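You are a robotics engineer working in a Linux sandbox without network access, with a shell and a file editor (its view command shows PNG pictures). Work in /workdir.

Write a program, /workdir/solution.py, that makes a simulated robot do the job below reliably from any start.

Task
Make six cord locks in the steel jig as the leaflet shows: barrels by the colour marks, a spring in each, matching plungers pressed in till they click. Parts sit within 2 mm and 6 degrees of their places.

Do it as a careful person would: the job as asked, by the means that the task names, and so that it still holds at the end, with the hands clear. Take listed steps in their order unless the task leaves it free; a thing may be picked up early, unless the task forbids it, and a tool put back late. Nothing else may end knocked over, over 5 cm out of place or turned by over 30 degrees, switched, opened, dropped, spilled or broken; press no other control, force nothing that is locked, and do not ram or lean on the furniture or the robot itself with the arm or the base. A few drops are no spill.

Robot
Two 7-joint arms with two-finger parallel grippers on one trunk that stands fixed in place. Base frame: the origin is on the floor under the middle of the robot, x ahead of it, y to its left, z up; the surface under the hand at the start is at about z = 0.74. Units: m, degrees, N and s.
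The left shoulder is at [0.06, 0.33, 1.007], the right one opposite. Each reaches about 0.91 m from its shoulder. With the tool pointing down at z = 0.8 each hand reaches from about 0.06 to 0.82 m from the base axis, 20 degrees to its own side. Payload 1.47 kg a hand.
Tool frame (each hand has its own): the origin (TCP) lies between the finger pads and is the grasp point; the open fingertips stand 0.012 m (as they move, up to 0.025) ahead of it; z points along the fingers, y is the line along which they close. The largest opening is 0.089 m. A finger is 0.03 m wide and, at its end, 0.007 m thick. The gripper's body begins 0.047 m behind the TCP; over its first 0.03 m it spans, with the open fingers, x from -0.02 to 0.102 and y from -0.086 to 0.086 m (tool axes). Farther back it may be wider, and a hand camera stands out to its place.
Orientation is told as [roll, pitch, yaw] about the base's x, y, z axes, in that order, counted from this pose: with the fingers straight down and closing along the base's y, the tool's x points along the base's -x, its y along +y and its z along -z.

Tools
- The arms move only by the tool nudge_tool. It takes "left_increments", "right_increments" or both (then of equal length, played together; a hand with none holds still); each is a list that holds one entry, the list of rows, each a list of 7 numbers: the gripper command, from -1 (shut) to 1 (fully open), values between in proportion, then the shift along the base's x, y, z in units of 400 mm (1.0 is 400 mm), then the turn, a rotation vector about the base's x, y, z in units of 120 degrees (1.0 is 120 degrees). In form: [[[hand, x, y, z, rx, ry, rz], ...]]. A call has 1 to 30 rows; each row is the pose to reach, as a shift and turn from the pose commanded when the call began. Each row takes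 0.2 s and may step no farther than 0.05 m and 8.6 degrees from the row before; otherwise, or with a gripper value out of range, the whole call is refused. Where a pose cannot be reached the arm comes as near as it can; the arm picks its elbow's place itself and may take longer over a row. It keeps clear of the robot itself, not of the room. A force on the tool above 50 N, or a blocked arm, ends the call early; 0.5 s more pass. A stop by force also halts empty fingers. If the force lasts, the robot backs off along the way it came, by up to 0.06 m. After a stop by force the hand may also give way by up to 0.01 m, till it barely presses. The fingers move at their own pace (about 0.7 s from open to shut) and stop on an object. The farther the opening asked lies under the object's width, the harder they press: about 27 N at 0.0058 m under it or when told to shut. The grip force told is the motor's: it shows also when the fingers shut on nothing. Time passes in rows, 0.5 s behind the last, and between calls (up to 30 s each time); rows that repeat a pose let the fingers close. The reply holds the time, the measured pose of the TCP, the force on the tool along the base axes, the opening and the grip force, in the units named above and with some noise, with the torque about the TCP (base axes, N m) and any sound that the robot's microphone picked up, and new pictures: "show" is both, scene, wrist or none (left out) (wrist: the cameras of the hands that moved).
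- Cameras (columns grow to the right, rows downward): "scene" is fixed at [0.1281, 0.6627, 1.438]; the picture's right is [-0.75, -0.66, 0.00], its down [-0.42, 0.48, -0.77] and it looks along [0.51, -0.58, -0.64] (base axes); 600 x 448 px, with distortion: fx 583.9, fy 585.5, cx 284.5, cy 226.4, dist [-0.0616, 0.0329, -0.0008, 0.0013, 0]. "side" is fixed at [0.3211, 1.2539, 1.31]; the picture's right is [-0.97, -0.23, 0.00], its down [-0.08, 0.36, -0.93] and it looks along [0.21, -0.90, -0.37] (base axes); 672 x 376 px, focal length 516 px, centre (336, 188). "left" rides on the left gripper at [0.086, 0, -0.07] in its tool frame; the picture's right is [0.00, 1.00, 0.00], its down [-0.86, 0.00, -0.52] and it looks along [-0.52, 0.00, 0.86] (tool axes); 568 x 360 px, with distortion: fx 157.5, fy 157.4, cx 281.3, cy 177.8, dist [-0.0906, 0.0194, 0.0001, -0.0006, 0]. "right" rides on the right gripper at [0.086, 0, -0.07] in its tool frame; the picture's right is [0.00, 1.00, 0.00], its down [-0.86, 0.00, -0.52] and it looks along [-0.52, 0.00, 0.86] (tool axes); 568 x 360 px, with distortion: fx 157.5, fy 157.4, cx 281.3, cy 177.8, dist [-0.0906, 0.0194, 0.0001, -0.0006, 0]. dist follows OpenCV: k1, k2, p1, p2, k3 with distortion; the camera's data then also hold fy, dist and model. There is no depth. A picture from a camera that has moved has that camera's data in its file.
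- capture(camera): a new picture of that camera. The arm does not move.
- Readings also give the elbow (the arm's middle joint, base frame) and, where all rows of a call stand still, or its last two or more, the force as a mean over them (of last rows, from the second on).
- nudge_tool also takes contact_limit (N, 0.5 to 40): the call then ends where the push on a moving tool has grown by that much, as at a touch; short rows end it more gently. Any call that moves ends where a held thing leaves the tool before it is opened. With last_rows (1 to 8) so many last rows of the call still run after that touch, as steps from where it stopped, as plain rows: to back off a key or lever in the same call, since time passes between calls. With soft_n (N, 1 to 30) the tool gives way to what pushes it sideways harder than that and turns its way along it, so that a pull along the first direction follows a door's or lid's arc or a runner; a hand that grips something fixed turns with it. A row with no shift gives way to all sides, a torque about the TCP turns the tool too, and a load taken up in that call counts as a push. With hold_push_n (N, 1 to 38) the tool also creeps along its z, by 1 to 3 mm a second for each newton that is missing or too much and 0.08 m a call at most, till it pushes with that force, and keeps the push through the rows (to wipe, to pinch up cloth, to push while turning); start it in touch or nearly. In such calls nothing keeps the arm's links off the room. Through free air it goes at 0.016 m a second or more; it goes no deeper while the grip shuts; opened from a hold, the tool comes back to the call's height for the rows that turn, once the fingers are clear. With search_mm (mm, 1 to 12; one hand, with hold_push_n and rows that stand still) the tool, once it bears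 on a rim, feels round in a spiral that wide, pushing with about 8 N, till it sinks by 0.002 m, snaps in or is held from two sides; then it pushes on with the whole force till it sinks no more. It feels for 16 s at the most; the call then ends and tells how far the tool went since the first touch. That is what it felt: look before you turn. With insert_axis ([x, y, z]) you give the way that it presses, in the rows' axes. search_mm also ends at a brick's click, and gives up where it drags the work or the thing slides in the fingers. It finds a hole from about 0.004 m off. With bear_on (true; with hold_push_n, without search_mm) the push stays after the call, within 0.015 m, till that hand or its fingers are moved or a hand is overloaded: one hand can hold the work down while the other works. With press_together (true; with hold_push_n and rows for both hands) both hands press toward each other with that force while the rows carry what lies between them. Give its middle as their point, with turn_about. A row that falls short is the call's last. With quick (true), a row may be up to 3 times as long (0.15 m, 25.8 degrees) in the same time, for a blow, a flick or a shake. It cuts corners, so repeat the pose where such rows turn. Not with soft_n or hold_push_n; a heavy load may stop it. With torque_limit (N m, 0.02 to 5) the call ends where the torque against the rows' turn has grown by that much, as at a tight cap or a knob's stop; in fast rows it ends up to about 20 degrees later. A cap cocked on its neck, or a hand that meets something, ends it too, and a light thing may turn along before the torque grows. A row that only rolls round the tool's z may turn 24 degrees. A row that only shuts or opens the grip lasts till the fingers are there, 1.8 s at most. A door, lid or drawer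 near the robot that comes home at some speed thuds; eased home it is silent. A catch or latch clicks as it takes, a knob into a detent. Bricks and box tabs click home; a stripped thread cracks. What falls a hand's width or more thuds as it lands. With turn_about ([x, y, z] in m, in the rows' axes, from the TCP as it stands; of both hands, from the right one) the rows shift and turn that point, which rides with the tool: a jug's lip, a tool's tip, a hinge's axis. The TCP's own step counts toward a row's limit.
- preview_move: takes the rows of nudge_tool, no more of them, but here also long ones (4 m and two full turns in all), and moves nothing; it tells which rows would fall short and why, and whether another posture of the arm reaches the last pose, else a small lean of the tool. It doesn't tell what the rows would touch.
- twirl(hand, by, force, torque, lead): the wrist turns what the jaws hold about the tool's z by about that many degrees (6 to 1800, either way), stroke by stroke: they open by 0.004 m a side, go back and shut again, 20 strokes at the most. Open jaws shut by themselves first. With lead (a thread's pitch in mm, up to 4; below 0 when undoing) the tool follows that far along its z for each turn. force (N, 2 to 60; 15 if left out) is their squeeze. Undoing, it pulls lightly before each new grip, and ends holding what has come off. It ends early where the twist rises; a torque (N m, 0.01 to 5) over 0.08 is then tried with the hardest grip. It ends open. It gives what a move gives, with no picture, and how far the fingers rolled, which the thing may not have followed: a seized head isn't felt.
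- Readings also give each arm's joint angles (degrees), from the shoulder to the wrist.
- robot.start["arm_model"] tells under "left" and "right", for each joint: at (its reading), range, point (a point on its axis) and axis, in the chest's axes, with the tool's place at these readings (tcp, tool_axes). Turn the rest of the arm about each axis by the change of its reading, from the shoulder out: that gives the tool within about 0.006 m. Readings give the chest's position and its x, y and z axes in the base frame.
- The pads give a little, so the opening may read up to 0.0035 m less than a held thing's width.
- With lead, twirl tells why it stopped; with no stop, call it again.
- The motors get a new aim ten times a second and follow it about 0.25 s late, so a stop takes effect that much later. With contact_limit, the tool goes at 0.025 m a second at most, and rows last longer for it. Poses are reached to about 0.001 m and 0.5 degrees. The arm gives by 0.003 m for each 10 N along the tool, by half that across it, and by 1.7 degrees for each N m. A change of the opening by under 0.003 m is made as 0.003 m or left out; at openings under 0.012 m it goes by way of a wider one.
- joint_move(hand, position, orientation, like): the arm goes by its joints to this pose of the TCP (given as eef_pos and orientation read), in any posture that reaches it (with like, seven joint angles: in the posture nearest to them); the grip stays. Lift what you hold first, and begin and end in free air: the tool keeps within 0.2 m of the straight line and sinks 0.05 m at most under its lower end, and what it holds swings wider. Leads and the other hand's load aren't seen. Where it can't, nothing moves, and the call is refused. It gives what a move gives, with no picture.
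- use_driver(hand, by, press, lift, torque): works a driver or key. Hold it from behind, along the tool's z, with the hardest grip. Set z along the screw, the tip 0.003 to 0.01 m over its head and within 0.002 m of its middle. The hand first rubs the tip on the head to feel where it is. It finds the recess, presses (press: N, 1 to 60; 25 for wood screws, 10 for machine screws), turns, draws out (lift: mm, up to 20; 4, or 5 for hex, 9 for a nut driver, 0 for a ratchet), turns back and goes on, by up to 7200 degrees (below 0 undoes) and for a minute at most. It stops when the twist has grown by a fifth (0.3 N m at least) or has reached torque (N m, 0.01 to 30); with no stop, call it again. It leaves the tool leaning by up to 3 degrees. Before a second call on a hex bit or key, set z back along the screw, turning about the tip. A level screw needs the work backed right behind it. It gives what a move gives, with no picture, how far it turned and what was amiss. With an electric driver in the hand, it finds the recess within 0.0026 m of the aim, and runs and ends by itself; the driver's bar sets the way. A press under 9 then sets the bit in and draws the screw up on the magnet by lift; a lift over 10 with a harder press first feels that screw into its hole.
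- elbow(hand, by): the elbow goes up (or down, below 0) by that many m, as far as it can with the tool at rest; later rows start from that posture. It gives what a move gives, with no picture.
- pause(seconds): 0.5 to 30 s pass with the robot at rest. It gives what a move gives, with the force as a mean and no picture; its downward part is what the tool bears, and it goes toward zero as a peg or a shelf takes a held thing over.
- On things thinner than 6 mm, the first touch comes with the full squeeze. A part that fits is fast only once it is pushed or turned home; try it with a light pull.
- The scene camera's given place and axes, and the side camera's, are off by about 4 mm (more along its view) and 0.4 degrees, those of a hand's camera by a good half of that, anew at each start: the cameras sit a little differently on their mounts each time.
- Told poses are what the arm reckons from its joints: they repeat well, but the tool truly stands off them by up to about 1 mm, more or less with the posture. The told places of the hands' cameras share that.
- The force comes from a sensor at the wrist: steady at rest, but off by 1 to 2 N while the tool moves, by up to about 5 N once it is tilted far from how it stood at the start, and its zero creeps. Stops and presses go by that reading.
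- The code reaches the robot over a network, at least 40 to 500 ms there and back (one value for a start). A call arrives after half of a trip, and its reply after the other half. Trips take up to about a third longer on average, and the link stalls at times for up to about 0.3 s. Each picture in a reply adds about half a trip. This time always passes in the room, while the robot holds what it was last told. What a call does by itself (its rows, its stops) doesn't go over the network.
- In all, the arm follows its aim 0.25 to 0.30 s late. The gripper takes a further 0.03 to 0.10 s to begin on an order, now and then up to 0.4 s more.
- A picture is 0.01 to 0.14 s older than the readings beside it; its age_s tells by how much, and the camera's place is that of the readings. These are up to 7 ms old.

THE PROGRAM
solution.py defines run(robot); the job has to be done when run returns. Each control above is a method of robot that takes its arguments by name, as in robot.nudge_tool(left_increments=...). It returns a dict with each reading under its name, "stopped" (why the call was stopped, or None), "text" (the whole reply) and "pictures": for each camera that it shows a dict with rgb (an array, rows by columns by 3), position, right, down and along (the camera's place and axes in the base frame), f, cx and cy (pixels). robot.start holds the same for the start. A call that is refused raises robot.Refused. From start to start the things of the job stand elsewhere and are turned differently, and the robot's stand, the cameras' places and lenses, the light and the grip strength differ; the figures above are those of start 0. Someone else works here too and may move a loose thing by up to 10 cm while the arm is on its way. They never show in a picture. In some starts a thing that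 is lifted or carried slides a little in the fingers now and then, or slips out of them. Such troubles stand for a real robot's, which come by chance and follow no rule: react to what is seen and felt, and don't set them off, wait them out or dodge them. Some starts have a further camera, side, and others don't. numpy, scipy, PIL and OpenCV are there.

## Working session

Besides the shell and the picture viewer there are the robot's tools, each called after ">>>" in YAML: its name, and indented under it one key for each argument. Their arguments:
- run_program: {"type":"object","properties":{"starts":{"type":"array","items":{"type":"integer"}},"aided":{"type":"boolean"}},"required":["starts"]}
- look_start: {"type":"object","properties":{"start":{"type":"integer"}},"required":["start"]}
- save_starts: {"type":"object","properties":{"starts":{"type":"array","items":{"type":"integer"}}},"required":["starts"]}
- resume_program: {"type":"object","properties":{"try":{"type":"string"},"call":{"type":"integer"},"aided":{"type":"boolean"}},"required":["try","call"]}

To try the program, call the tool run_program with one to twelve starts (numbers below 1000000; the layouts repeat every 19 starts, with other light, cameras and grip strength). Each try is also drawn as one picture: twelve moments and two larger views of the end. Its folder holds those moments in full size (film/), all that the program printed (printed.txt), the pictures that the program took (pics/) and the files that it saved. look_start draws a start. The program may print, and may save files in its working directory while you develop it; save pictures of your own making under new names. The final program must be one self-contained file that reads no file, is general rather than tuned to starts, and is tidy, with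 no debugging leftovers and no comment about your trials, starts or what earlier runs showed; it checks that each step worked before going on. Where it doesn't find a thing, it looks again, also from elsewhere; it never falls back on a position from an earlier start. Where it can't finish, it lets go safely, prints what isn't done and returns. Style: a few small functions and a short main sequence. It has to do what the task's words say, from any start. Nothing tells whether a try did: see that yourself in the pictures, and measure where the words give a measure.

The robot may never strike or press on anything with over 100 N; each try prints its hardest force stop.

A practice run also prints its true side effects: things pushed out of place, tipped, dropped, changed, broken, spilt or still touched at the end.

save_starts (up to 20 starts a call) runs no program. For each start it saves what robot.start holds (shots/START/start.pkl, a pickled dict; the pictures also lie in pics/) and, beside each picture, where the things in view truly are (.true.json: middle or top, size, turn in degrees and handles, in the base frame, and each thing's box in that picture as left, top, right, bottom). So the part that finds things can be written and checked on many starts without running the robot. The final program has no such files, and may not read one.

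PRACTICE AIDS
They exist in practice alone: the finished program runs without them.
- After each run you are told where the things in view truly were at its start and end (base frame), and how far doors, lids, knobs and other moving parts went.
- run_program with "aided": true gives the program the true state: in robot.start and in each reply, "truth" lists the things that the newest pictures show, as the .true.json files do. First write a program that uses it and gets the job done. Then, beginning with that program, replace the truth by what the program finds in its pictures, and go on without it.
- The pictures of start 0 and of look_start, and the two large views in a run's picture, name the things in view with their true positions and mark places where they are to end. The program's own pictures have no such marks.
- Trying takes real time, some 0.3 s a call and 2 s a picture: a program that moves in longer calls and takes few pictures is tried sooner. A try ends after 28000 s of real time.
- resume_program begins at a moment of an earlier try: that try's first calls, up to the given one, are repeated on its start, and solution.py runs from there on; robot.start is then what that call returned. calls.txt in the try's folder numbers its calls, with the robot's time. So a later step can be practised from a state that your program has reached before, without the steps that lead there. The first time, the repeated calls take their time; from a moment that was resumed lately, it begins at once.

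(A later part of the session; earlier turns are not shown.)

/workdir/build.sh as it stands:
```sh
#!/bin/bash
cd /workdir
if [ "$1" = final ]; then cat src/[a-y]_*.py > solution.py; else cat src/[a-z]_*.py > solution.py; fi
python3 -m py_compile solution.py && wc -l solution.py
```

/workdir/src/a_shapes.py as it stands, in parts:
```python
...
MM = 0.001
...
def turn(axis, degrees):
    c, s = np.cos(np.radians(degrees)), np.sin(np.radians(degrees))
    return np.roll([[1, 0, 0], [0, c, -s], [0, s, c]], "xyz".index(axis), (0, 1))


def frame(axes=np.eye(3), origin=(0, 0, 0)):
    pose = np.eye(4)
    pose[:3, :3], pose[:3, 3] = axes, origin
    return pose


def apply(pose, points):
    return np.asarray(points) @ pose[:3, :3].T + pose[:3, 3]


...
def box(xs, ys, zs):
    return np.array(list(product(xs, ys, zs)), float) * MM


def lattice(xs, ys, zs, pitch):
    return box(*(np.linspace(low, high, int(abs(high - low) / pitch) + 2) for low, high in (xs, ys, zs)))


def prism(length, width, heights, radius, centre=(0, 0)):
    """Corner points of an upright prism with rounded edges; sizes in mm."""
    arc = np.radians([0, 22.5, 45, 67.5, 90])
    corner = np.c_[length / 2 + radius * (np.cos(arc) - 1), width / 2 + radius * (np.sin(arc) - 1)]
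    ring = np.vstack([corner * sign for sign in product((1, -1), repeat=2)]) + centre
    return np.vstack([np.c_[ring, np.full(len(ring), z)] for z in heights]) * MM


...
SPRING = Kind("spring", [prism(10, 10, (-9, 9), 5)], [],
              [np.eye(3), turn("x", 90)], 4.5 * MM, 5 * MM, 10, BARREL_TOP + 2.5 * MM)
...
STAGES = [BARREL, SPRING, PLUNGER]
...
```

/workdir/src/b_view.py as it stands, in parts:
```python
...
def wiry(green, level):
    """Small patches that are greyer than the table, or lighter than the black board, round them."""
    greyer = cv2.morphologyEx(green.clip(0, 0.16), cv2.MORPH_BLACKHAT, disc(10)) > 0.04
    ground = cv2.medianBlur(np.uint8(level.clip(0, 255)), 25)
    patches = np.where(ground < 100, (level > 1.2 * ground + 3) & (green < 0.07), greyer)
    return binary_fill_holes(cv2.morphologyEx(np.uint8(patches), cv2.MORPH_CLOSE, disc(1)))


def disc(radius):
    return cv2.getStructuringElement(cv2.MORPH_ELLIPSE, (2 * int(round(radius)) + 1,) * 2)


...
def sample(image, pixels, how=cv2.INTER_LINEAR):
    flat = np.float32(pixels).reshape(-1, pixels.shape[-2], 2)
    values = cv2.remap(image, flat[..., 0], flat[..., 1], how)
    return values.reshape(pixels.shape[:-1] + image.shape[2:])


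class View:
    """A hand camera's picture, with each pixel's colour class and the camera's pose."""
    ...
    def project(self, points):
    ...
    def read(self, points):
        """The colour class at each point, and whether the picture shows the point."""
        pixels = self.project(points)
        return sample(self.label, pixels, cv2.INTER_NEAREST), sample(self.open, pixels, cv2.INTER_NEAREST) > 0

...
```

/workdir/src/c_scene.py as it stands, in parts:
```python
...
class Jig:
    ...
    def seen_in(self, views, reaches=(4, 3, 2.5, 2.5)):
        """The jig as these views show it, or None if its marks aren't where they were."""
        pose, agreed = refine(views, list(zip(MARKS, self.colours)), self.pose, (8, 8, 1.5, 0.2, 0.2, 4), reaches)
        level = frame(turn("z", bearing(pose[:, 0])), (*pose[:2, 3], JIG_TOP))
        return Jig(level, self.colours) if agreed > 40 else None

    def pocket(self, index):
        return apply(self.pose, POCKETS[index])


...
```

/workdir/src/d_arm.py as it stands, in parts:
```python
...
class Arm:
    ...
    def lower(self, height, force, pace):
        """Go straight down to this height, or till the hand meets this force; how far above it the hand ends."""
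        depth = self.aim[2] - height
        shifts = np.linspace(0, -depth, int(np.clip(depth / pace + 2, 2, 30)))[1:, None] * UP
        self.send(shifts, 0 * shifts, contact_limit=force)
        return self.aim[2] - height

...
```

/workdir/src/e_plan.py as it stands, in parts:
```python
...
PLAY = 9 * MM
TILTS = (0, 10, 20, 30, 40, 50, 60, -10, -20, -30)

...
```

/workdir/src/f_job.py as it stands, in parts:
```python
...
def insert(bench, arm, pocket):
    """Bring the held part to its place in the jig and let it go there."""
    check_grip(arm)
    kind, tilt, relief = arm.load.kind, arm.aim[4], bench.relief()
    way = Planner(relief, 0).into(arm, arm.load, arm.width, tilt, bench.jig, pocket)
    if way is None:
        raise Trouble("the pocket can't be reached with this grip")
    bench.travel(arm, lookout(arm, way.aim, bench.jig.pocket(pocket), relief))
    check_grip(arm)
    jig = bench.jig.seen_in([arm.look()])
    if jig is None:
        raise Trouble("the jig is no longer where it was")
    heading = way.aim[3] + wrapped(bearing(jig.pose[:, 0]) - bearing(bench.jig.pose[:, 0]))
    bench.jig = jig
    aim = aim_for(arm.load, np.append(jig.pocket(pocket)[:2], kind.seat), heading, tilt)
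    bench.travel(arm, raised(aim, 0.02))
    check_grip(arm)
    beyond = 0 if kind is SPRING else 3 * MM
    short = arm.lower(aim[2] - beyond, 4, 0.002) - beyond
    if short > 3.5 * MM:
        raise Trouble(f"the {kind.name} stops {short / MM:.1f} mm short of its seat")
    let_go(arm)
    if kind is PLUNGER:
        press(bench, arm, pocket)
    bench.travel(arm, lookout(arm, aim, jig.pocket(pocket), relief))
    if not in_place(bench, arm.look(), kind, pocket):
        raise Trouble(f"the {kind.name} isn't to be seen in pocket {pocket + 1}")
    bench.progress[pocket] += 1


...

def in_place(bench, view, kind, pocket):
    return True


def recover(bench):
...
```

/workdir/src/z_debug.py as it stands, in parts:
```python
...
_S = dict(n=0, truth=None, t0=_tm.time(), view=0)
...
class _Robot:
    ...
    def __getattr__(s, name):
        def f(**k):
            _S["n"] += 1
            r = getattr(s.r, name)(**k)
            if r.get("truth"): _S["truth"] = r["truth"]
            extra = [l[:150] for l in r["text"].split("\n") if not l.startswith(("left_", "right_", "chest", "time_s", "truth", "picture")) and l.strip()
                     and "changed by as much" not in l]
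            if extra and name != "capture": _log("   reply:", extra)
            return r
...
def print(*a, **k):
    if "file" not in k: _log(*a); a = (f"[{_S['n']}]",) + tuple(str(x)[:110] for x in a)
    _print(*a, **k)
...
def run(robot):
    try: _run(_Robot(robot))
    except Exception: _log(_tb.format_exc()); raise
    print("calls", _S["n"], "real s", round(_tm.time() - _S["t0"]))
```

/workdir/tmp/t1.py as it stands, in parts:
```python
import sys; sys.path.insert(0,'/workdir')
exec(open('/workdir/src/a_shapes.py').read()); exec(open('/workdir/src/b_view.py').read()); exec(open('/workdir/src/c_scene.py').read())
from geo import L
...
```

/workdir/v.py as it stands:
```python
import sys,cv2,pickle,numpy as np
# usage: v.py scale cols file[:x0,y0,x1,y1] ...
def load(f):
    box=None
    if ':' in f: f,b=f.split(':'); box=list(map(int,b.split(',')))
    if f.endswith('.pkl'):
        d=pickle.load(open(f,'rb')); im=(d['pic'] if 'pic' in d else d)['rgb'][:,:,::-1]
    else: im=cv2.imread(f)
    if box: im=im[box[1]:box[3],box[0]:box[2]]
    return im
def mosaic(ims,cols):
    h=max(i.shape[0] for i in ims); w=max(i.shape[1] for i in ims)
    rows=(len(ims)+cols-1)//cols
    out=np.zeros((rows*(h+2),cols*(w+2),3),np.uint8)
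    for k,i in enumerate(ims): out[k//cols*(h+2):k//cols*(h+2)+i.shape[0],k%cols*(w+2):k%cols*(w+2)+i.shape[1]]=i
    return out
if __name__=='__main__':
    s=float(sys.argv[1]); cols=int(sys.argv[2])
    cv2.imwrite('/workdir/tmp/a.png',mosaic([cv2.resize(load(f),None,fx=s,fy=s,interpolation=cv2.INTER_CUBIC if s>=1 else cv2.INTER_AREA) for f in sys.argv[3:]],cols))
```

```bash
cd /workdir; sed -i 's/and "changed by as much" not in l\]/and "changed by as much" not in l and "joints allow" not in l]/' src/z_debug.py; grep -v "joints allow" runs/007_start18/log.txt | cut -c1-190 > tmp/l.txt; awk '/^\[(8[0-9]|9[0-9]|10[0-3])\]/' tmp/l.txt; echo; awk '/^\[(26[0-9]|27[0-9]|28[0-9]|29[0-9])\]/' tmp/l.txt | grep -v "   b[234]\|   p[234]"| head -24; echo; awk '/^\[(51[0-9]|52[0-9]|54[0-9])\]/' tmp/l.txt; grep "survey" tmp/l.txt | cut -c1-200 | tail -3
```

```text
[81]    lower f=4 short=2.3 [579.0, 312.6, 787.2, -17.0, 0.0] F [0.4, -0.1, 0.4] stop w 18.0
[85]    in_place True barrel 3 TRUE blue barrel d=[1.3, 0.3, 0.0] yaw=163.0 tilt=0
[85] CHOOSE barrel3@[545.0, 527.9, 754.6] up=[-0.0, -0.0, 1.0] yaw=103 left [545.0, 527.9, 777.1, 103.0, 0.0] cost 0.7 pocket 2
[89]    seen barrel3@[545.4, 527.8, 754.8] up=[-0.0, 0.0, 1.0] yaw=99 q=0.91 TRUE yell barrel d=[-0.4, 0.2, 0.2] yaw=-81.0 tilt=0
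[91]    lower f=4 short=0.0 [545.4, 527.8, 777.3, 99.0, 0.0] F [0.4, -0.3, -0.3]  w 27.2
[95]    in hand TRUE yell barrel d=[-0.4, 0.2, 0.6] yaw=163.0 tilt=0 w 18.0
[97]    lower f=4 short=9.1 [620.8, 300.0, 794.2, -17.0, 0.0] F [0.1, 0.2, -0.5] stop w 18.0
[97] Trouble: the barrel stops 6.1 mm short of its seat
[101]    lower f=3 short=0.1 [359.7, 100.4, 777.2, -45.0, 0.0] F [0.6, -0.2, -0.1] stop w 18.0

[265] survey jig [601.4, 312.3, 760.0] 163.3 [2, 4, 3, 4, 3, 2] board 1 progress [1, 1, 0, 1, 0, 1] {'barrel': 2, 'spring': 10, 'plunger': 6} mounts [[0.6, -0.7, 1.0], [0.1, -0.2, -1.0]]
[265] CHOOSE barrel3@[441.5, 39.2, 754.8] up=[-0.0, -0.0, 1.0] yaw=133 left [438.6, 42.3, 779.5, -47.0, -10.0] cost 1.9 pocket 2
[269]    seen barrel3@[441.2, 40.3, 754.8] up=[0.0, 0.0, 1.0] yaw=134 q=0.78 TRUE yell barrel d=[-0.2, -1.3, 0.2] yaw=-45.0 tilt=0
[271]    lower f=4 short=0.0 [438.3, 43.3, 779.5, -46.0, -10.0] F [0.5, -0.7, 0.0]  w 26.8
[275]    in hand TRUE yell barrel d=[1.0, -0.4, -0.3] yaw=-17.0 tilt=0 w 18.0
[277]    lower f=4 short=2.3 [617.5, 302.1, 789.1, -16.0, -10.0] F [0.2, -0.6, 0.1] stop w 18.0
[281]    in_place True barrel 2 TRUE yell barrel d=[0.7, -1.0, 0.0] yaw=-17.0 tilt=0
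[281] CHOOSE barrel3@[360.9, 100.6, 755.0] up=[0.0, 0.0, 1.0] yaw=133 left [358.1, 103.7, 779.7, -47.0, -10.0] cost 2.2 pocket 4
[285]    seen barrel3@[360.7, 101.7, 754.7] up=[0.0, 0.0, 1.0] yaw=134 q=0.74 TRUE yell barrel d=[0.3, -0.7, 0.3] yaw=135.0 tilt=0
[287]    lower f=4 short=0.0 [357.7, 104.7, 779.5, -46.0, -10.0] F [0.8, -0.7, -0.5]  w 27.2
[291]    in hand TRUE yell barrel d=[0.5, -0.6, 0.9] yaw=164.0 tilt=0 w 18.0
[293]    lower f=4 short=2.0 [532.7, 327.6, 789.2, -16.0, -10.0] F [0.7, -0.8, 0.0] stop w 18.0
[297]    in_place True barrel 4 TRUE yell barrel d=[1.4, -0.4, 0.0] yaw=163.0 tilt=0
[297] CHOOSE spring7@[558.2, 355.5, 769.0] up=[0.0, 0.0, 1.0] yaw=0 left [558.2, 355.5, 792.9, -15.0, 0.0] cost 1.4 pocket 0

[510]    lower f=4 short=1.6 [494.2, 338.7, 809.6, -17.0, 0.0] F [0.4, -1.0, 0.5] stop w 18.0
[515]    lower f=22 short=20.3 [494.6, 337.9, 822.5, -17.0, 0.0] F [0.0, -0.4, 1.8] stop w 0.0
[518]    in_place True plunger 5 TRUE red plunger d=[0.4, -0.6, 0.0] yaw=-17.0 tilt=0
[518] CHOOSE plunger4@[617.2, -61.2, 747.7] up=[0.85, -0.49, 0.19] yaw=60 right [626.5, -66.6, 769.9, -30.0, -30.0] cost 8.0 pocket None
[523]    seen None q=0.00 
[523] Trouble: the plunger is no longer where it was
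[542] survey jig [601.6, 311.9, 760.0] 163.3 [2, 4, 3, 4, 3, 2] board 1 progress [3, 3, 3, 2, 2, 3] {'barrel': 0, 'spring': 2, 'plunger': 2} mounts [[0.4, -0.7, 0.7], [0.2, -0.1, -0.9]]
[542]     p3L(804,-82); p4L(617,-61); s7L(597,291); s7L(603,349)
[542] CHOOSE plunger4@[617.0, -60.6, 747.7] up=[0.85, -0.5, 0.19] yaw=59 right [626.2, -66.0, 769.9, -31.0, -30.0] cost 7.5 pocket None
[547]    seen None q=0.00 
[547] Trouble: the plunger is no longer where it was
[638] survey jig [601.6, 311.8, 760.0] 163.3 [2, 4, 3, 4, 3, 2] board 1 progress [3, 3, 3, 2, 2, 3] {'barrel': 0, 'spring': 3, 'plunger': 2} mounts [[0.5, -0.7, 0.9], [0.6, -0.3, -1.1]]
[662] survey jig [601.2, 312.0, 760.0] 163.4 [2, 4, 3, 4, 3, 2] board 1 progress [3, 3, 3, 2, 2, 3] {'barrel': 0, 'spring': 2, 'plunger': 2} mounts [[0.4, -0.7, 0.7], [0.4, -0.1, -0.9]]
[686] survey jig [601.3, 311.9, 760.0] 163.2 [2, 4, 3, 4, 3, 2] board 1 progress [3, 3, 3, 2, 2, 3] {'barrel': 0, 'spring': 3, 'plunger': 2} mounts [[0.6, -1.0, 0.7], [0.6, 0.1, -1.1]]
```

```bash
cd /workdir; cat > tmp/base.py <<'E'
import sys,glob,re,pickle,time; sys.path.insert(0,'/workdir')
for _f in sorted(glob.glob('/workdir/src/[a-y]_*.py')): exec(compile(open(_f).read(),_f,'exec'))
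from v import mosaic
np.set_printoptions(precision=2,suppress=True,linewidth=170,legacy='1.25')
PAL=np.array([[255,0,255],[0,150,0],[255,0,0],[255,255,0],[0,0,255],[40,40,40],[220,220,220],[0,255,255]])
KN={k.name:k for k in STAGES}
def rd(run): return glob.glob(f'/workdir/runs/{run}*')[0]
def V(run,n,mount=None):
    m=pickle.load(open(f'{rd(run)}/v{n:04d}.pkl','rb')); pic=dict(m['pic'],rgb=cv2.imdecode(m['png'],1))
    v=View(pic,m['tool'],m['w'],m['mount'] if mount is None else mount); v.m=m; v.n=n; return v
def nums(run): return sorted(int(f[-8:-4]) for f in glob.glob(f'{rd(run)}/v*.pkl'))
def loglines(run,key): return [(int(l[1:l.index(']')]),l.strip()) for l in open(f'{rd(run)}/log.txt') if key in l and l[0]=='[']
def draw(v,solids=(),box=(0,0,568,360),s=2,lab=False,txt=None):
    im=v.rgb
    if lab: im=PAL[v.label]*(0.5+0.5*v.open[...,None])
    im=np.clip((np.clip(im[box[1]:box[3],box[0]:box[2],::-1],0,255)/255.)**0.75*255,0,255).astype(np.uint8)
    im=cv2.resize(im,None,fx=s,fy=s,interpolation=cv2.INTER_CUBIC if not lab else cv2.INTER_NEAREST)
    for so in solids:
        uv=(v.project(so)-box[:2]+0.5)*s-0.5
        cv2.polylines(im,[cv2.convexHull(np.int32(np.clip(uv,-5000,5000)*16))],True,(255,0,255),1,cv2.LINE_AA,4)
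    cv2.putText(im,txt or str(v.n),(2,12),0,0.45,(255,255,255),1,cv2.LINE_AA)
    return im
def crop(v,p,r=30,s=3,solids=(),**k):
    c=np.clip(v.project(np.array(p)).astype(int),r,(568-r,360-r)); return draw(v,solids,(c[0]-r,c[1]-r,c[0]+r,c[1]+r),s,**k)
def show(ims,c=2): cv2.imwrite('/workdir/tmp/a.png',mosaic(ims,c))
def truejig(run):
    for n in nums(run):
        for t in pickle.load(open(f'{rd(run)}/v{n:04d}.pkl','rb'))['truth'] or []:
            if 'lock jig' in t['name']: return Jig(frame(turn('z',t['yaw']),np.array(t['centre'])+[0,0,0.01]),[2,4,3,4,3,2])
E
cat > tmp/t9.py <<'E'
exec(open('/workdir/tmp/base.py').read())
run='007'; J=truejig(run); ims=[]
for n,l in loglines(run,'in_place'):
    i=int(l.split()[4]); v=V(run,n); ims.append(crop(v,J.pocket(i)+[0,0,0.02],26,4,txt=f'{n} {l.split()[3]} {i}'))
show(ims,6)
E
python3 tmp/t9.py; awk '/^\[(29[7-9]|30[0-9]|31[0-5])\]/' tmp/l.txt
```

```text
[297]    in_place True barrel 4 TRUE yell barrel d=[1.4, -0.4, 0.0] yaw=163.0 tilt=0
[297] CHOOSE spring7@[558.2, 355.5, 769.0] up=[0.0, 0.0, 1.0] yaw=0 left [558.2, 355.5, 792.9, -15.0, 0.0] cost 1.4 pocket 0
[301]    seen spring7@[551.2, 356.5, 765.0] up=[0.97, -0.26, 0.0] yaw=75 q=0.45 TRUE larg spring d=[2.8, -204.5, -9.0] yaw=-91.0 tilt=0
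[301] CHOOSE spring7@[554.3, 152.4, 756.0] up=[0.0, 0.0, 1.0] yaw=0 left [554.3, 152.4, 779.9, 15.0, 0.0] cost 0.4 pocket 0
[305]    seen spring7@[554.3, 152.4, 756.0] up=[0.0, 0.0, 1.0] yaw=0 q=0.82 TRUE larg spring d=[-0.3, -0.4, 0.0] yaw=-91.0 tilt=0
[307]    lower f=4 short=0.0 [554.3, 152.4, 779.9, 15.0, -0.0] F [0.2, -0.7, -0.3]  w 19.3
[311]    in hand TRUE larg spring d=[-0.0, 0.0, -0.2] yaw=-123.0 tilt=0 w 9.5
[313]    lower f=4 short=0.0 [705.3, 275.5, 806.6, -17.0, 0.0] F [0.3, -0.7, -0.6]  w 9.5
```

View /workdir/tmp/a.png

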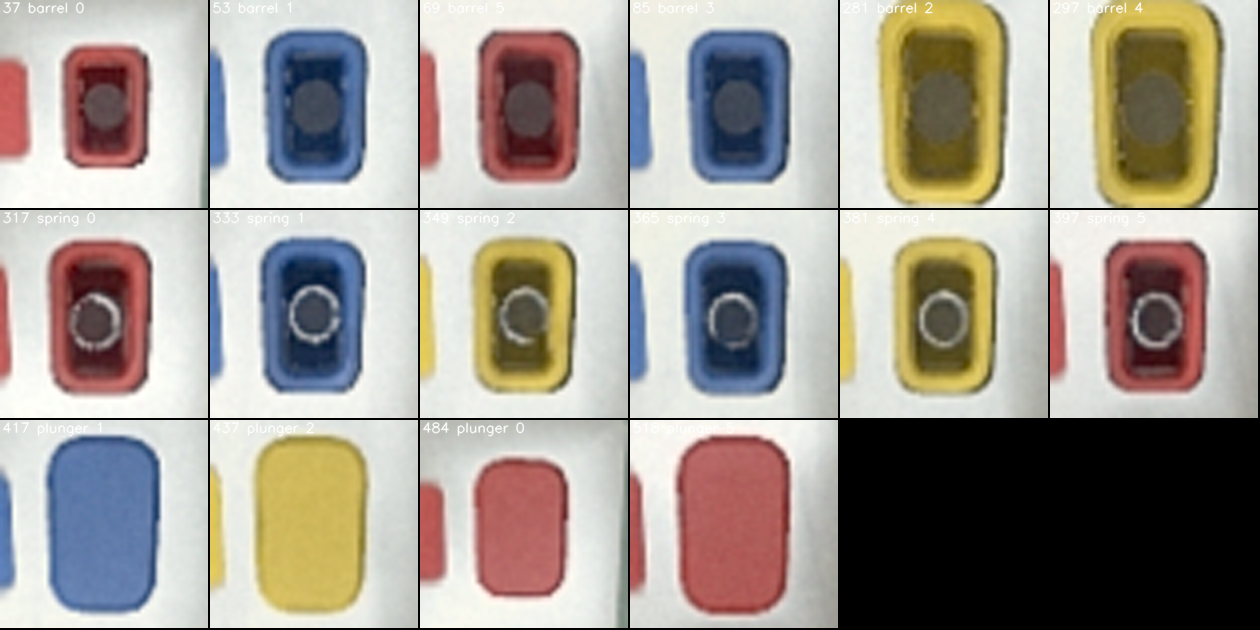

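```bash
cd /workdir; python3 - <<'E'
b=open('src/b_view.py').read()
b=b.replace('''    greyer = cv2.morphologyEx(green.clip(0, 0.16), cv2.MORPH_BLACKHAT, disc(10)) > 0.04
''','''    greyer = cv2.morphologyEx(green.clip(0, 0.16), cv2.MORPH_BLACKHAT, disc(10)) > 0.04
    greyer &= cv2.blur(np.float32((green > 0.085) & (green < 0.26)), (25, 25)) > 0.4
''')
open('src/b_view.py','w').write(b)
c=open('src/c_scene.py').read()
c+='''

def contents(view, pose, colour):
    """What a view from above shows in the pocket with this pose: 0 nothing, 1 barrel, 2 with spring, 3 with plunger."""
    def brightness(points):
        return sample(view.rgb.mean(2), view.project(apply(pose, points))).mean(-1)

    wall, bore = prism(22, 14, [20], 3), box((-6, -3, 0, 3, 6), (-2, 0, 2), [20])
    if (view.read(apply(pose, wall))[0] == colour).mean() < 0.7:
        return 0
    if (view.read(apply(pose, bore))[0] == colour).all() and brightness(bore) > 0.85 * brightness(wall):
        return 3
    angles = np.radians(np.add.outer((0, 180), range(-50, 51, 10))).ravel()
    arcs = np.c_[np.cos(angles), np.sin(angles), 0 * angles] * MM
    middles = lattice((-3, 3), (-1.5, 1.5), (10, 10), 0.5)[::2, None]
    inside, ring, outside = (brightness(middles + radius * arcs) for radius in (2, 4.3, 6.6))
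    return 2 if (ring - np.maximum(inside, outside)).max() > 9 else 1
'''
open('src/c_scene.py','w').write(c)
f=open('src/f_job.py').read()
f=f.replace('''def in_place(bench, view, kind, pocket):
    return True
''','''def in_place(bench, view, kind, pocket):
    jig = bench.jig.seen_in([view]) or bench.jig
    return contents(view, frame(jig.pose[:3, :3], jig.pocket(pocket)), jig.colours[pocket]) == STAGES.index(kind) + 1
''')
f=f.replace('''    short = arm.lower(aim[2] - beyond, 4, 0.002) - beyond
    if short > 3.5 * MM:
''','''    short = arm.lower(aim[2] - beyond, 4, 0.002) - beyond
    if short > 2 * MM and kind is not SPRING:
        short = arm.lower(aim[2] - 2 * beyond, 11, 0.001) - 2 * beyond
    if short > 3.5 * MM:
''')
open('src/f_job.py','w').write(f)
e=open('src/e_plan.py').read()
e=e.replace("TILTS = (0, 10, 20, 30, 40, 50, 60, -10, -20, -30)","TILTS = range(-10, 61, 10)")
open('src/e_plan.py','w').write(e)
z=open('src/z_debug.py').read()
z=z.replace('''            r = getattr(s.r, name)(**k)
''','''            t = _tm.time(); r = getattr(s.r, name)(**k); _S[name] = _S.get(name, 0) + _tm.time() - t
''').replace('''round(_tm.time() - _S["t0"]))''','''round(_tm.time() - _S["t0"]), "moves", round(_S["nudge_tool"]), "pics", round(_S["capture"]))''')
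open('src/z_debug.py','w').write(z)
E
cat > tmp/t9.py <<'E'
exec(open('/workdir/tmp/base.py').read())
src=open('/workdir/src/c_scene.py').read(); src=src[src.index('def contents'):].replace("return 2 if (ring - np.maximum(inside, outside)).max() > 9 else 1","return round(float((ring - np.maximum(inside, outside)).max()),1)").replace("return 3","return 'P%.2f'%(brightness(bore)/brightness(wall))"); exec(src)
for run in sys.argv[1:]:
    J=truejig(run); o=[]
    for n,l in loglines(run,'in_place'):
        i=int(l.split()[4]); v=V(run,n); j=J.seen_in([v]); o.append((l.split()[3][0],contents(v,frame(j.pose[:3,:3],j.pocket(i)),j.colours[i])))
    print(run,' '.join(f'{a}:{b}' for a,b in o))
E
python3 tmp/t9.py 007; ./build.sh
```

```text
007 b:-1.4 b:1.0 b:0.2 b:0.7 b:-1.7 b:-0.7 s:64.1 s:70.0 s:56.8 s:47.3 s:63.6 s:72.2 p:P0.99 p:P0.98 p:P0.98 p:P0.97
1124 solution.py
```

>>> run_program:
  starts: [0,4,12,17]
  aided: true

```text
start 0: the program ran to its end; ended at 905 s after 463 calls; force stops 0; side effects: none; picture: runs/008_start0/film.png
truly, at the start (base frame, m): steel lock jig middle [0.699, 0.16, 0.75], turned 102.0 degrees; red flat barrel middle [0.619, 0.361, 0.755], turned -143.0 degrees; large lock spring middle [0.525, 0.015, 0.749], turned -101.0 degrees; blue flat barrel middle [0.703, 0.478, 0.755], turned -97.0 degrees; large lock spring middle [0.622, -0.064, 0.756], turned -41.0 degrees; yellow flat barrel middle [0.593, 0.429, 0.755], turned -163.0 degrees; large lock spring middle [0.534, -0.153, 0.749], turned -164.0 degrees; blue flat barrel middle [0.689, 0.335, 0.755], turned -23.0 degrees; large lock spring middle [0.621, -0.126, 0.756], turned 59.0 degrees; yellow flat barrel middle [0.684, 0.431, 0.755], turned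 -71.0 degrees; large lock spring middle [0.626, -0.236, 0.749], turned -40.0 degrees; red flat barrel middle [0.573, 0.275, 0.755], turned 110.0 degrees; large lock spring middle [0.538, -0.115, 0.749], turned -96.0 degrees; red flat plunger middle [0.721, -0.111, 0.761], turned -91.0 degrees; blue flat plunger middle [0.676, -0.053, 0.761], turned -91.0 degrees; yellow flat plunger middle [0.882, -0.132, 0.748], turned -152.0 degrees
truly, at the end (base frame, m): steel lock jig middle [0.699, 0.16, 0.75], turned 102.0 degrees; red flat barrel middle [0.671, 0.267, 0.765], turned -78.0 degrees; blue flat barrel middle [0.689, 0.181, 0.765], turned 102.0 degrees; yellow flat barrel middle [0.698, 0.138, 0.765], turned 102.0 degrees; large lock spring middle [0.534, -0.153, 0.749], turned -164.0 degrees; blue flat barrel middle [0.707, 0.094, 0.765], turned -78.0 degrees; large lock spring middle [0.621, -0.126, 0.756], turned 59.0 degrees; yellow flat barrel middle [0.68, 0.223, 0.765], turned -79.0 degrees; large lock spring middle [0.626, -0.236, 0.749], turned -40.0 degrees; red flat barrel middle [0.716, 0.051, 0.765], turned 102.0 degrees; large lock spring middle [0.538, -0.115, 0.749], turned -96.0 degrees; red flat plunger middle [0.721, -0.111, 0.761], turned -91.0 degrees; blue flat plunger middle [0.676, -0.053, 0.761], turned -91.0 degrees; yellow flat plunger middle [0.882, -0.132, 0.748], turned -152.0 degrees; blue flat plunger middle [0.675, -0.169, 0.761], turned -91.0 degrees; yellow flat plunger middle [0.675, -0.111, 0.761], turned -91.0 degrees
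[84] Trouble: the barrel stops 7.6 mm short of its seat
[155] Trouble: the barrel stops 7.1 mm short of its seat
[214] Trouble: the hand fell short of its aim
[237] Trouble: the hand fell short of its aim
[276] Trouble: the hand fell short of its aim
[299] Trouble: the hand fell short of its aim
[322] Trouble: the hand fell short of its aim
[345] Trouble: the hand fell short of its aim
[368] Trouble: the hand fell short of its aim
[391] Trouble: the hand fell short of its aim
[414] Trouble: the hand fell short of its aim
[437] Trouble: the hand fell short of its aim
[460] Trouble: the hand fell short of its aim
[460] Not done: the springs
[463] calls 463 real s 987 moves 622 pics 104

start 4: the program ran to its end; ended at 948 s after 489 calls; force stops 0; side effects: none; picture: runs/008_start4/film.png
truly, at the start (base frame, m): steel lock jig middle [0.641, 0.059, 0.75], turned -19.0 degrees; red flat barrel middle [0.441, 0.272, 0.755], turned 161.0 degrees; large lock spring middle [0.428, -0.013, 0.749], turned 12.0 degrees; blue flat barrel middle [0.682, 0.463, 0.755], turned -102.0 degrees; large lock spring middle [0.506, -0.094, 0.749], turned 143.0 degrees; yellow flat barrel middle [0.682, 0.397, 0.755], turned 143.0 degrees; large lock spring middle [0.517, -0.13, 0.749], turned -56.0 degrees; blue flat barrel middle [0.608, 0.22, 0.755], turned 122.0 degrees; large lock spring middle [0.618, -0.17, 0.756], turned 60.0 degrees; yellow flat barrel middle [0.735, 0.437, 0.755], turned 22.0 degrees; large lock spring middle [0.658, -0.287, 0.749], turned 163.0 degrees; red flat barrel middle [0.742, 0.334, 0.755], turned -164.0 degrees; large lock spring middle [0.519, -0.241, 0.749], turned -100.0 degrees; red flat plunger middle [0.787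, -0.169, 0.748], turned 89.0 degrees; blue flat plunger middle [0.672, -0.097, 0.761], turned -90.0 degrees; yellow flat plunger middle [0.875, -0.277, 0.748], turned -129.0 degrees
truly, at the end (base frame, m): steel lock jig middle [0.641, 0.059, 0.75], turned -19.0 degrees; red flat barrel middle [0.539, 0.1, 0.765], turned 160.0 degrees; large lock spring middle [0.581, 0.087, 0.761], turned 23.0 degrees; blue flat barrel middle [0.664, 0.058, 0.765], turned 161.0 degrees; large lock spring middle [0.539, 0.101, 0.761], turned 176.0 degrees; yellow flat barrel middle [0.622, 0.072, 0.765], turned 161.0 degrees; blue flat barrel middle [0.581, 0.087, 0.765], turned -18.0 degrees; yellow flat barrel middle [0.706, 0.043, 0.765], turned -19.0 degrees; large lock spring middle [0.658, -0.287, 0.749], turned 163.0 degrees; red flat barrel middle [0.747, 0.029, 0.765], turned 160.0 degrees; red flat plunger middle [0.787, -0.169, 0.748], turned 89.0 degrees; blue flat plunger middle [0.672, -0.097, 0.761], turned -90.0 degrees; yellow flat plunger middle [0.875, -0.277, 0.748], turned -129.0 degrees; blue flat plunger middle [0.568, -0.303, 0.748], turned 127.0 degrees; yellow flat plunger middle [0.672, -0.155, 0.761], turned -90.0 degrees; red flat plunger middle [0.76, -0.106, 0.748], turned 172.0 degrees
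[187] Trouble: the spring is no longer where it was
[227] Trouble: the spring is no longer where it was
[251] Trouble: the spring is no longer where it was
[275] Trouble: the spring is no longer where it was
[299] Trouble: the spring is no longer where it was
[323] Trouble: the spring is no longer where it was
[347] Trouble: the spring is no longer where it was
[371] Trouble: the spring is no longer where it was
[395] Trouble: the spring is no longer where it was
[419] Trouble: the spring is no longer where it was
[443] Trouble: the spring is no longer where it was
[462] Trouble: no spring is in sight that a hand can take
[487] Trouble: the spring is no longer where it was
[487] Not done: the springs
[489] calls 489 real s 1006 moves 613 pics 120

start 12: the program ran to its end; ended at 1381 s after 580 calls; force stops 0; side effects: none; picture: runs/008_start12/film.png
truly, at the start (base frame, m): steel lock jig middle [0.568, 0.248, 0.75], turned 67.0 degrees; red flat barrel middle [0.465, 0.433, 0.755], turned 174.0 degrees; large lock spring middle [0.407, 0.096, 0.749], turned -143.0 degrees; blue flat barrel middle [0.656, 0.419, 0.755], turned 84.0 degrees; large lock spring middle [0.461, 0.075, 0.749], turned -90.0 degrees; yellow flat barrel middle [0.397, 0.455, 0.755], turned 16.0 degrees; large lock spring middle [0.518, -0.039, 0.756], turned 10.0 degrees; blue flat barrel middle [0.713, 0.371, 0.755], turned 170.0 degrees; large lock spring middle [0.518, -0.07, 0.756], turned 60.0 degrees; yellow flat barrel middle [0.699, 0.537, 0.755], turned 153.0 degrees; large lock spring middle [0.518, -0.101, 0.756], turned 110.0 degrees; red flat barrel middle [0.712, 0.441, 0.755], turned -11.0 degrees; large lock spring middle [0.474, -0.102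, 0.745], turned 105.0 degrees; red flat plunger middle [0.757, -0.067, 0.748], turned 13.0 degrees; blue flat plunger middle [0.572, 0.003, 0.761], turned -90.0 degrees; yellow flat plunger middle [0.715, -0.045, 0.748], turned -83.0 degrees
truly, at the end (base frame, m): steel lock jig middle [0.568, 0.248, 0.75], turned 67.0 degrees; red flat barrel middle [0.604, 0.352, 0.765], turned 68.0 degrees; large lock spring middle [0.52, 0.149, 0.761], turned -48.0 degrees; blue flat barrel middle [0.571, 0.271, 0.765], turned 67.0 degrees; large lock spring middle [0.538, 0.189, 0.761], turned -12.0 degrees; yellow flat barrel middle [0.554, 0.231, 0.765], turned 67.0 degrees; blue flat barrel middle [0.537, 0.19, 0.765], turned 67.0 degrees; yellow flat barrel middle [0.588, 0.312, 0.765], turned 68.0 degrees; red flat barrel middle [0.52, 0.149, 0.765], turned -112.0 degrees; large lock spring middle [0.375, -0.025, 0.745], turned -135.0 degrees; red flat plunger middle [0.757, -0.067, 0.748], turned 13.0 degrees; blue flat plunger middle [0.572, 0.003, 0.761], turned -90.0 degrees; yellow flat plunger middle [0.715, -0.045, 0.748], turned -83.0 degrees; blue flat plunger middle [0.673, -0.1, 0.748], turned 65.0 degrees; yellow flat plunger middle [0.572, -0.055, 0.761], turned -90.0 degrees; red flat plunger middle [0.689, 0.168, 0.748], turned 83.0 degrees
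[66] Trouble: the barrel stops 5.9 mm short of its seat
[162] Trouble: the fingers shut to 18.8 mm on the spring
[186] Trouble: the spring is no longer where it was
[210] Trouble: the spring is no longer where it was
[300] Trouble: the hand fell short of its aim
[323] Trouble: the hand fell short of its aim
[346] Trouble: the hand fell short of its aim
[369] Trouble: the hand fell short of its aim
[414] Trouble: the fingers shut to 18.8 mm on the spring
[442] Trouble: the fingers met something on the way down to the spring
[468] Trouble: the spring is no longer where it was
[517] Trouble: the fingers shut to 18.8 mm on the spring
[577] Trouble: the fingers shut to 18.8 mm on the spring
[577] Not done: the springs
[580] calls 580 real s 1261 moves 820 pics 160

start 17: the program ran to its end; ended at 650 s after 340 calls; force stops 0; side effects: none; picture: runs/008_start17/film.png
truly, at the start (base frame, m): steel lock jig middle [0.624, 0.048, 0.75], turned 34.0 degrees; red flat barrel middle [0.527, 0.21, 0.755], turned 93.0 degrees; large lock spring middle [0.453, -0.019, 0.749], turned -149.0 degrees; blue flat barrel middle [0.685, 0.408, 0.755], turned -80.0 degrees; large lock spring middle [0.605, -0.077, 0.749], turned 156.0 degrees; yellow flat barrel middle [0.622, 0.413, 0.755], turned 47.0 degrees; large lock spring middle [0.568, -0.189, 0.756], turned 10.0 degrees; blue flat barrel middle [0.741, 0.229, 0.755], turned 120.0 degrees; large lock spring middle [0.45, -0.082, 0.749], turned 165.0 degrees; yellow flat barrel middle [0.684, 0.234, 0.755], turned 93.0 degrees; large lock spring middle [0.568, -0.251, 0.756], turned 110.0 degrees; red flat barrel middle [0.572, 0.363, 0.755], turned 20.0 degrees; large lock spring middle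 [0.541, -0.319, 0.745], turned 174.0 degrees; red flat plunger middle [0.707, -0.23, 0.748], turned 9.0 degrees; blue flat plunger middle [0.622, -0.147, 0.761], turned -90.0 degrees; yellow flat plunger middle [0.662, -0.351, 0.748], turned -147.0 degrees
truly, at the end (base frame, m): steel lock jig middle [0.624, 0.048, 0.75], turned 34.0 degrees; red flat barrel middle [0.529, -0.007, 0.765], turned 33.0 degrees; large lock spring middle [0.453, -0.019, 0.749], turned -149.0 degrees; blue flat barrel middle [0.566, 0.017, 0.765], turned 34.0 degrees; large lock spring middle [0.605, -0.077, 0.749], turned 156.0 degrees; yellow flat barrel middle [0.676, 0.09, 0.765], turned 34.0 degrees; large lock spring middle [0.568, -0.189, 0.756], turned 10.0 degrees; blue flat barrel middle [0.77, 0.196, 0.749], turned 27.0 degrees; large lock spring middle [0.45, -0.082, 0.749], turned 165.0 degrees; yellow flat barrel middle [0.603, 0.041, 0.765], turned 34.0 degrees; large lock spring middle [0.568, -0.251, 0.756], turned 110.0 degrees; red flat barrel middle [0.713, 0.114, 0.765], turned 34.0 degrees; large lock spring middle [0.541, -0.319, 0.745], turned 174.0 degrees; red flat plunger middle [0.707, -0.23, 0.748], turned 9.0 degrees; blue flat plunger middle [0.622, -0.147, 0.761], turned -90.0 degrees; yellow flat plunger middle [0.662, -0.351, 0.748], turned -147.0 degrees
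[63] Trouble: the move was stopped: stopped in row 5 (left hand): the held thing left the tool; the commanded pose is now th
[65] Trouble: the barrel has slipped out of the fingers
[89] Trouble: the barrel is no longer where it was
[157] Trouble: no barrel is in sight that a hand can take
[177] Trouble: no barrel is in sight that a hand can take
[197] Trouble: no barrel is in sight that a hand can take
[217] Trouble: no barrel is in sight that a hand can take
[237] Trouble: no barrel is in sight that a hand can take
[257] Trouble: no barrel is in sight that a hand can take
[277] Trouble: no barrel is in sight that a hand can take
[297] Trouble: no barrel is in sight that a hand can take
[317] Trouble: no barrel is in sight that a hand can take
[337] Trouble: no barrel is in sight that a hand can take
[337] Not done: the barrels
[340] calls 340 real s 729 moves 420 pics 81
```

```bash
cd /workdir; cat > lg.sh <<'E'
#!/bin/bash
# lg.sh run from to [width]
awk -F'[][]' -v a=$2 -v b=$3 '$2>=a && $2<=b' /workdir/runs/$1*/log.txt | grep -v "^\[[0-9]*\]     [bsp][0-9]" | sed 's/\.0\b//g; s/, /,/g; s/   */ /g' | cut -c1-${4:-170}
E
chmod +x lg.sh; ./lg.sh 008_start0 70 84; ./lg.sh 008_start0 150 155;  ./lg.sh 008_start0 208 214 260; echo; ./lg.sh 008_start12 60 66; ./lg.sh 008_start12 154 162; ./lg.sh 008_start12 181 186;  ./lg.sh 008_start12 290 300 260; echo; ./lg.sh 008_start4 180 187; ./lg.sh 008_start4 222 227; echo; ./lg.sh 008_start17 50 89
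```

```text
[71] in_place True barrel 5 TRUE red barrel d=[0.7,0.6,0] yaw=-78 tilt=0
[71] CHOOSE barrel3@[684.6,431.7,754.9] up=[-0,0,1] yaw=106 left [684.6,431.7,777.4,-74,0] cost 1.1 pocket 2
[75] seen barrel3@[684.4,431.4,754.8] up=[-0,-0,1] yaw=109 q=0.84 TRUE yell barrel d=[-0.4,-0.4,0.2] yaw=-71 tilt=0
[77] lower f=4 short=0 [684.4,431.4,777.3,-71,-0] F [-0.1,0,0.2] w 27.2
[81] in hand TRUE yell barrel d=[-0.5,3.4,-0.4] yaw=-78 tilt=0 w 17.9
[83] lower f=4 short=10.4 [697.6,136,795,-78,-0] F [0.7,-1.5,0.6] stop w 17.9
[84] lower f=11 short=13.6 [697.6,136,795.2,-78,-0] F [0.6,-1.7,0.9] stop w 17.9
[84] Trouble: the barrel stops 7.6 mm short of its seat
[152] in hand TRUE blue barrel d=[0.7,0.4,-0.3] yaw=101 tilt=0 w 17.9
[154] lower f=4 short=10.1 [688.1,180.6,795.2,-79,-0] F [-0.1,-0.7,-0.1] stop w 17.9
[155] lower f=11 short=13.1 [688.1,180.6,795.2,-79,-0] F [-0.3,-0.9,-0.3] stop w 17.9
[155] Trouble: the barrel stops 7.1 mm short of its seat
[211] in_place True spring 0 TRUE larg spring d=[1.7,1.3,0] yaw=-121 tilt=0
[211] CHOOSE spring7@[620.2,-65,756] up=[0,0,1] yaw=0 left [620.2,-65,779.9,-75,0] cost 2.5 pocket 1
[214] reply: ['left hand out of reach,approached as far as the arm can: row 3 (row 3: joint 1 at its end (1 is at the shoulder); short by 0.005 m and 0 degrees)']
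[214] Trouble: the hand fell short of its aim

[63] in hand TRUE red barrel d=[-0.9,-0.4,0.2] yaw=-112 tilt=1 w 18
[65] lower f=4 short=9.2 [520.2,148.7,794.2,68,0] F [0,0.5,0.2] stop w 18
[66] lower f=11 short=11.9 [520.2,148.7,793.9,68,0] F [0,0.4,-0.3] stop w 18
[66] Trouble: the barrel stops 5.9 mm short of its seat
[154] in_place True barrel 4 TRUE yell barrel d=[0.3,-0.4,0] yaw=68 tilt=0
[154] CHOOSE spring7@[459.6,75.3,749] up=[0,0,1] yaw=0 left [459.6,75.3,772.9,0,0] cost 0.9 pocket 0
[158] seen spring7@[459.6,75.3,749] up=[0,0,1] yaw=0 q=0.71 TRUE larg spring d=[1.4,-0.3,0] yaw=-90 tilt=0
[160] lower f=4 short=0 [459.6,75.3,772.9,-0,0] F [-0.2,0.5,-0.1] w 19.2
[162] Trouble: the fingers shut to 18.8 mm on the spring
[182] survey jig [567.8,248.3,760] 67.3 [2,4,3,4,3,2] board 1 progress [1,1,1,1,1,1] {'barrel': 0,'spring': 10,'plunger': 6} mounts [[0.2,0.8,5.9],[0,0.5,0.8]]
[182] CHOOSE spring7@[584.2,358.2,769] up=[0,0,1] yaw=0 left [577.4,360,795.1,-15,-10] cost 2.7 pocket 0
[186] seen spring7@[594.2,348.2,769] up=[0,0,1] yaw=0 q=0.00 TRUE larg spring d=[-187.2,-252.2,-20] yaw=-143 tilt=0
[186] Trouble: the spring is no longer where it was
[290] in hand TRUE larg spring d=[-0,0.7,-0.2] yaw=-157 tilt=0 w 9.6
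[292] lower f=4 short=0 [571,271.2,805.9,68,-0] F [0.1,-0.1,0] w 9.6
[296] in_place True spring 3 TRUE larg spring d=[0,-0,0] yaw=-161 tilt=0
[296] CHOOSE spring7@[517.2,-100.7,756] up=[0,0,1] yaw=0 left [517.2,-100.7,779.9,-90,0] cost 2.2 pocket 4
[300] reply: ['left hand out of reach,approached as far as the arm can: row 4 (row 4: joint 1 at its end (1 is at the shoulder); short by 0.011 m and 0 degrees)']
[300] Trouble: the hand fell short of its aim

[183] in_place True spring 3 TRUE larg spring d=[-0.6,0.6,0] yaw=55 tilt=0
[183] CHOOSE spring7@[517.6,-241.2,749] up=[0,0,1] yaw=0 right [520.9,-240.3,776.5,15,20] cost 3 pocket 4
[187] seen spring7@[527.6,-251.2,749] up=[0,0,1] yaw=0 q=0.00 TRUE larg spring d=[-8.6,10.2,0] yaw=-100 tilt=0
[187] Trouble: the spring is no longer where it was
[223] in_place True spring 4 TRUE larg spring d=[0.2,-0.2,0] yaw=-90 tilt=0
[223] CHOOSE spring7@[657.6,-286.5,749] up=[0,0,1] yaw=0 right [657,-286.5,777.1,-0,30] cost 3.9 pocket 5
[227] seen spring7@[657.6,-287.5,749] up=[0,0,1] yaw=0 q=0.27 TRUE larg spring d=[0.4,0.5,0] yaw=163 tilt=0
[227] Trouble: the spring is no longer where it was

[50] lower f=11 short=5.6 [602.3,41.3,787,-56,0] F [-4.7,2,9] w 26
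[54] in_place True barrel 2 TRUE yell barrel d=[0.8,-0.5,0] yaw=34 tilt=0
[54] CHOOSE barrel4@[740.1,229.4,754.8] up=[-0,-0,1] yaw=114 left [740.1,229.4,777.3,-66,0] cost 1.2 pocket 1
[58] seen barrel4@[740.8,230.2,754.8] up=[-0,-0,1] yaw=120 q=0.82 TRUE blue barrel d=[0.2,-1.2,0.2] yaw=120 tilt=0
[60] lower f=4 short=0 [740.8,230.2,777.3,-60,-0] F [-0.3,-0.2,0.1] w 27.3
[63] reply: ['stopped in row 5 (left hand): the held thing left the tool; the commanded pose is now the measured one']
[63] Trouble: the move was stopped: stopped in row 5 (left hand): the held thing left the tool; the commanded pose is now the measured one
[65] Trouble: the barrel has slipped out of the fingers
[85] survey jig [624.4,48.3,760] 33.5 [2,4,3,4,3,2] board 1 progress [1,0,1,0,0,0] {'barrel': 2,'spring': 7,'plunger': 7} mounts [[-4.6,-0.6,1.1],[-1,-0.5,2.7]]
[85] CHOOSE barrel3@[621.7,412.3,754.9] up=[0,0,1] yaw=49 left [621.7,412.3,777.2,-41,0] cost 1.4 pocket 4
[89] seen plunger3@[622.9,412.2,747.9] up=[-0.65,-0.73,0.19] yaw=-42 q=0.32 TRUE blueplunger d=[-0.9,-559.2,13.1] yaw=-90 tilt=0
[89] Trouble: the barrel is no longer where it was
```

```bash
cd /workdir; cat > tmp/t10.py <<'E'
exec(open('/workdir/tmp/base.py').read())
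ims=[]
for run,ns,p in (('008_start4',(185,187),(0.519,-0.241,0.749)),('008_start4',(225,227),(0.658,-0.287,0.749)),('008_start12',(156,158),(0.461,0.075,0.749)),('008_start17',(87,89),(0.622,0.413,0.755))):
    for n in ns:
        n=min(nums(run),key=lambda k:abs(k-n)); v=V(run,n)
        ims+=[crop(v,p,50,3),crop(v,p,50,3,lab=True)]
show(ims,4)
import pickle
s=pickle.load(open('shots/0/start.pkl','rb'))
for side in ('left','right'): print(side,[j['range'] for j in (s['arm_model'][side]['joints'] if 'joints' in s['arm_model'][side] else s['arm_model'][side])])
E
python3 tmp/t10.py; sed -n '160,164p;212,215p' runs/008_start12/calls.txt | cut -c1-300; ./lg.sh 008_start12 405 414;  ./lg.sh 008_start12 433 442; ./lg.sh 008_start12 508 517; grep "^\[157\]\|^\[177\]" runs/008_start17/log.txt | cut -c1-420
```

```text
160 356.4 s nudge_tool
161 358.3 s nudge_tool
162 360.1 s nudge_tool
163 361.4 s nudge_tool
164 363.4 s nudge_tool
212 480.9 s nudge_tool
213 484.0 s nudge_tool
214 486.9 s nudge_tool
215 487.4 s capture
[405] in_place True spring 4 TRUE larg spring d=[0.6,0.9,0] yaw=173 tilt=0
[405] CHOOSE spring7@[518.8,-243.7,749] up=[0,0,1] yaw=0 left [515.6,-231.9,773.7,-75,60] cost 12 pocket 5
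[410] seen spring7@[528.8,-244.7,749] up=[0,0,1] yaw=0 q=0.47 TRUE larg spring d=[-54.8,142.7,-4] yaw=105 tilt=90
[412] lower f=4 short=2.7 [525.6,-232.9,776.4,-75,60] F [-0.2,-0.3,1.5] stop w 18.8
[414] Trouble: the fingers shut to 18.8 mm on the spring
[435] survey jig [567.1,247.7,760] 67.3 [2,4,3,4,3,2] board 1 progress [2,2,2,2,2,1] {'barrel': 0,'spring': 5,'plunger': 6} mounts [[0.2,0.6,6.2],[-0.1,0.2,0.9]]
[435] CHOOSE spring7@[588.4,208.8,765] up=[0.26,0.97,0] yaw=165 left [591.8,221.5,788.6,-105,50] cost 9 pocket None
[440] seen spring7@[579.4,207.8,745] up=[0.26,0.97,0] yaw=165 q=0.54 TRUE larg spring d=[-25.4,22.2,16] yaw=84 tilt=0
[442] lower f=4 short=25 [583.5,220.5,793.6,-105,50] F [-0.2,0,0.5] stop w 18.8
[442] Trouble: the fingers met something on the way down to the spring
[509] seen spring7@[379.2,-19.1,749] up=[0,0,1] yaw=0 q=0.49 TRUE larg spring d=[0.8,-0.9,-4] yaw=-135 tilt=90
[509] CHOOSE spring7@[379.2,-19.1,749] up=[0,0,1] yaw=0 left [379.2,-19.1,772.9,-45,0] cost 1.5 pocket 5
[513] seen spring7@[381.2,-22.1,749] up=[0,0,1] yaw=0 q=0.57 TRUE larg spring d=[-1.2,2.1,-4] yaw=-135 tilt=90
[515] lower f=4 short=0 [381.2,-22.1,772.9,-45,-0] F [-0.1,-0.1,0.1] w 18.8
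[517] Trouble: the fingers shut to 18.8 mm on the spring
[157]    in_place True barrel 4 TRUE yell barrel d=[0.6, 0.0, 0.0] yaw=34.0 tilt=0
[157] Trouble: no barrel is in sight that a hand can take
[177] survey jig [624.3, 48.8, 760.0] 33.5 [2, 4, 3, 4, 3, 2] board 1 progress [1, 1, 1, 0, 1, 1] {'barrel': 0, 'spring': 7, 'plunger': 6} mounts [[-5.1, -0.3, 1.3], [-1.5, -0.6, 3.0]]
[177]     p3(622,-204); p4(622,-262); p3L(662,-350); p4(622,-147); p2L(707,-228); p2L(718,-128); s7(450,-82); s7L(574,-174); s7(566,-250); s7(453,-19); s7(605,-75); s7L(541,-318); s7L(582,48)
[177] Trouble: no barrel is in sight that a hand can takeTraceback (most recent call last):
  File "/workdir/tmp/t10.py", line 10, in <module>
    for side in ('left','right'): print(side,[j['range'] for j in (s['arm_model'][side]['joints'] if 'joints' in s['arm_model'][side] else s['arm_model'][side])])
                                              ~^^^^^^^^^
TypeError: string indices must be integers, not 'str'
```

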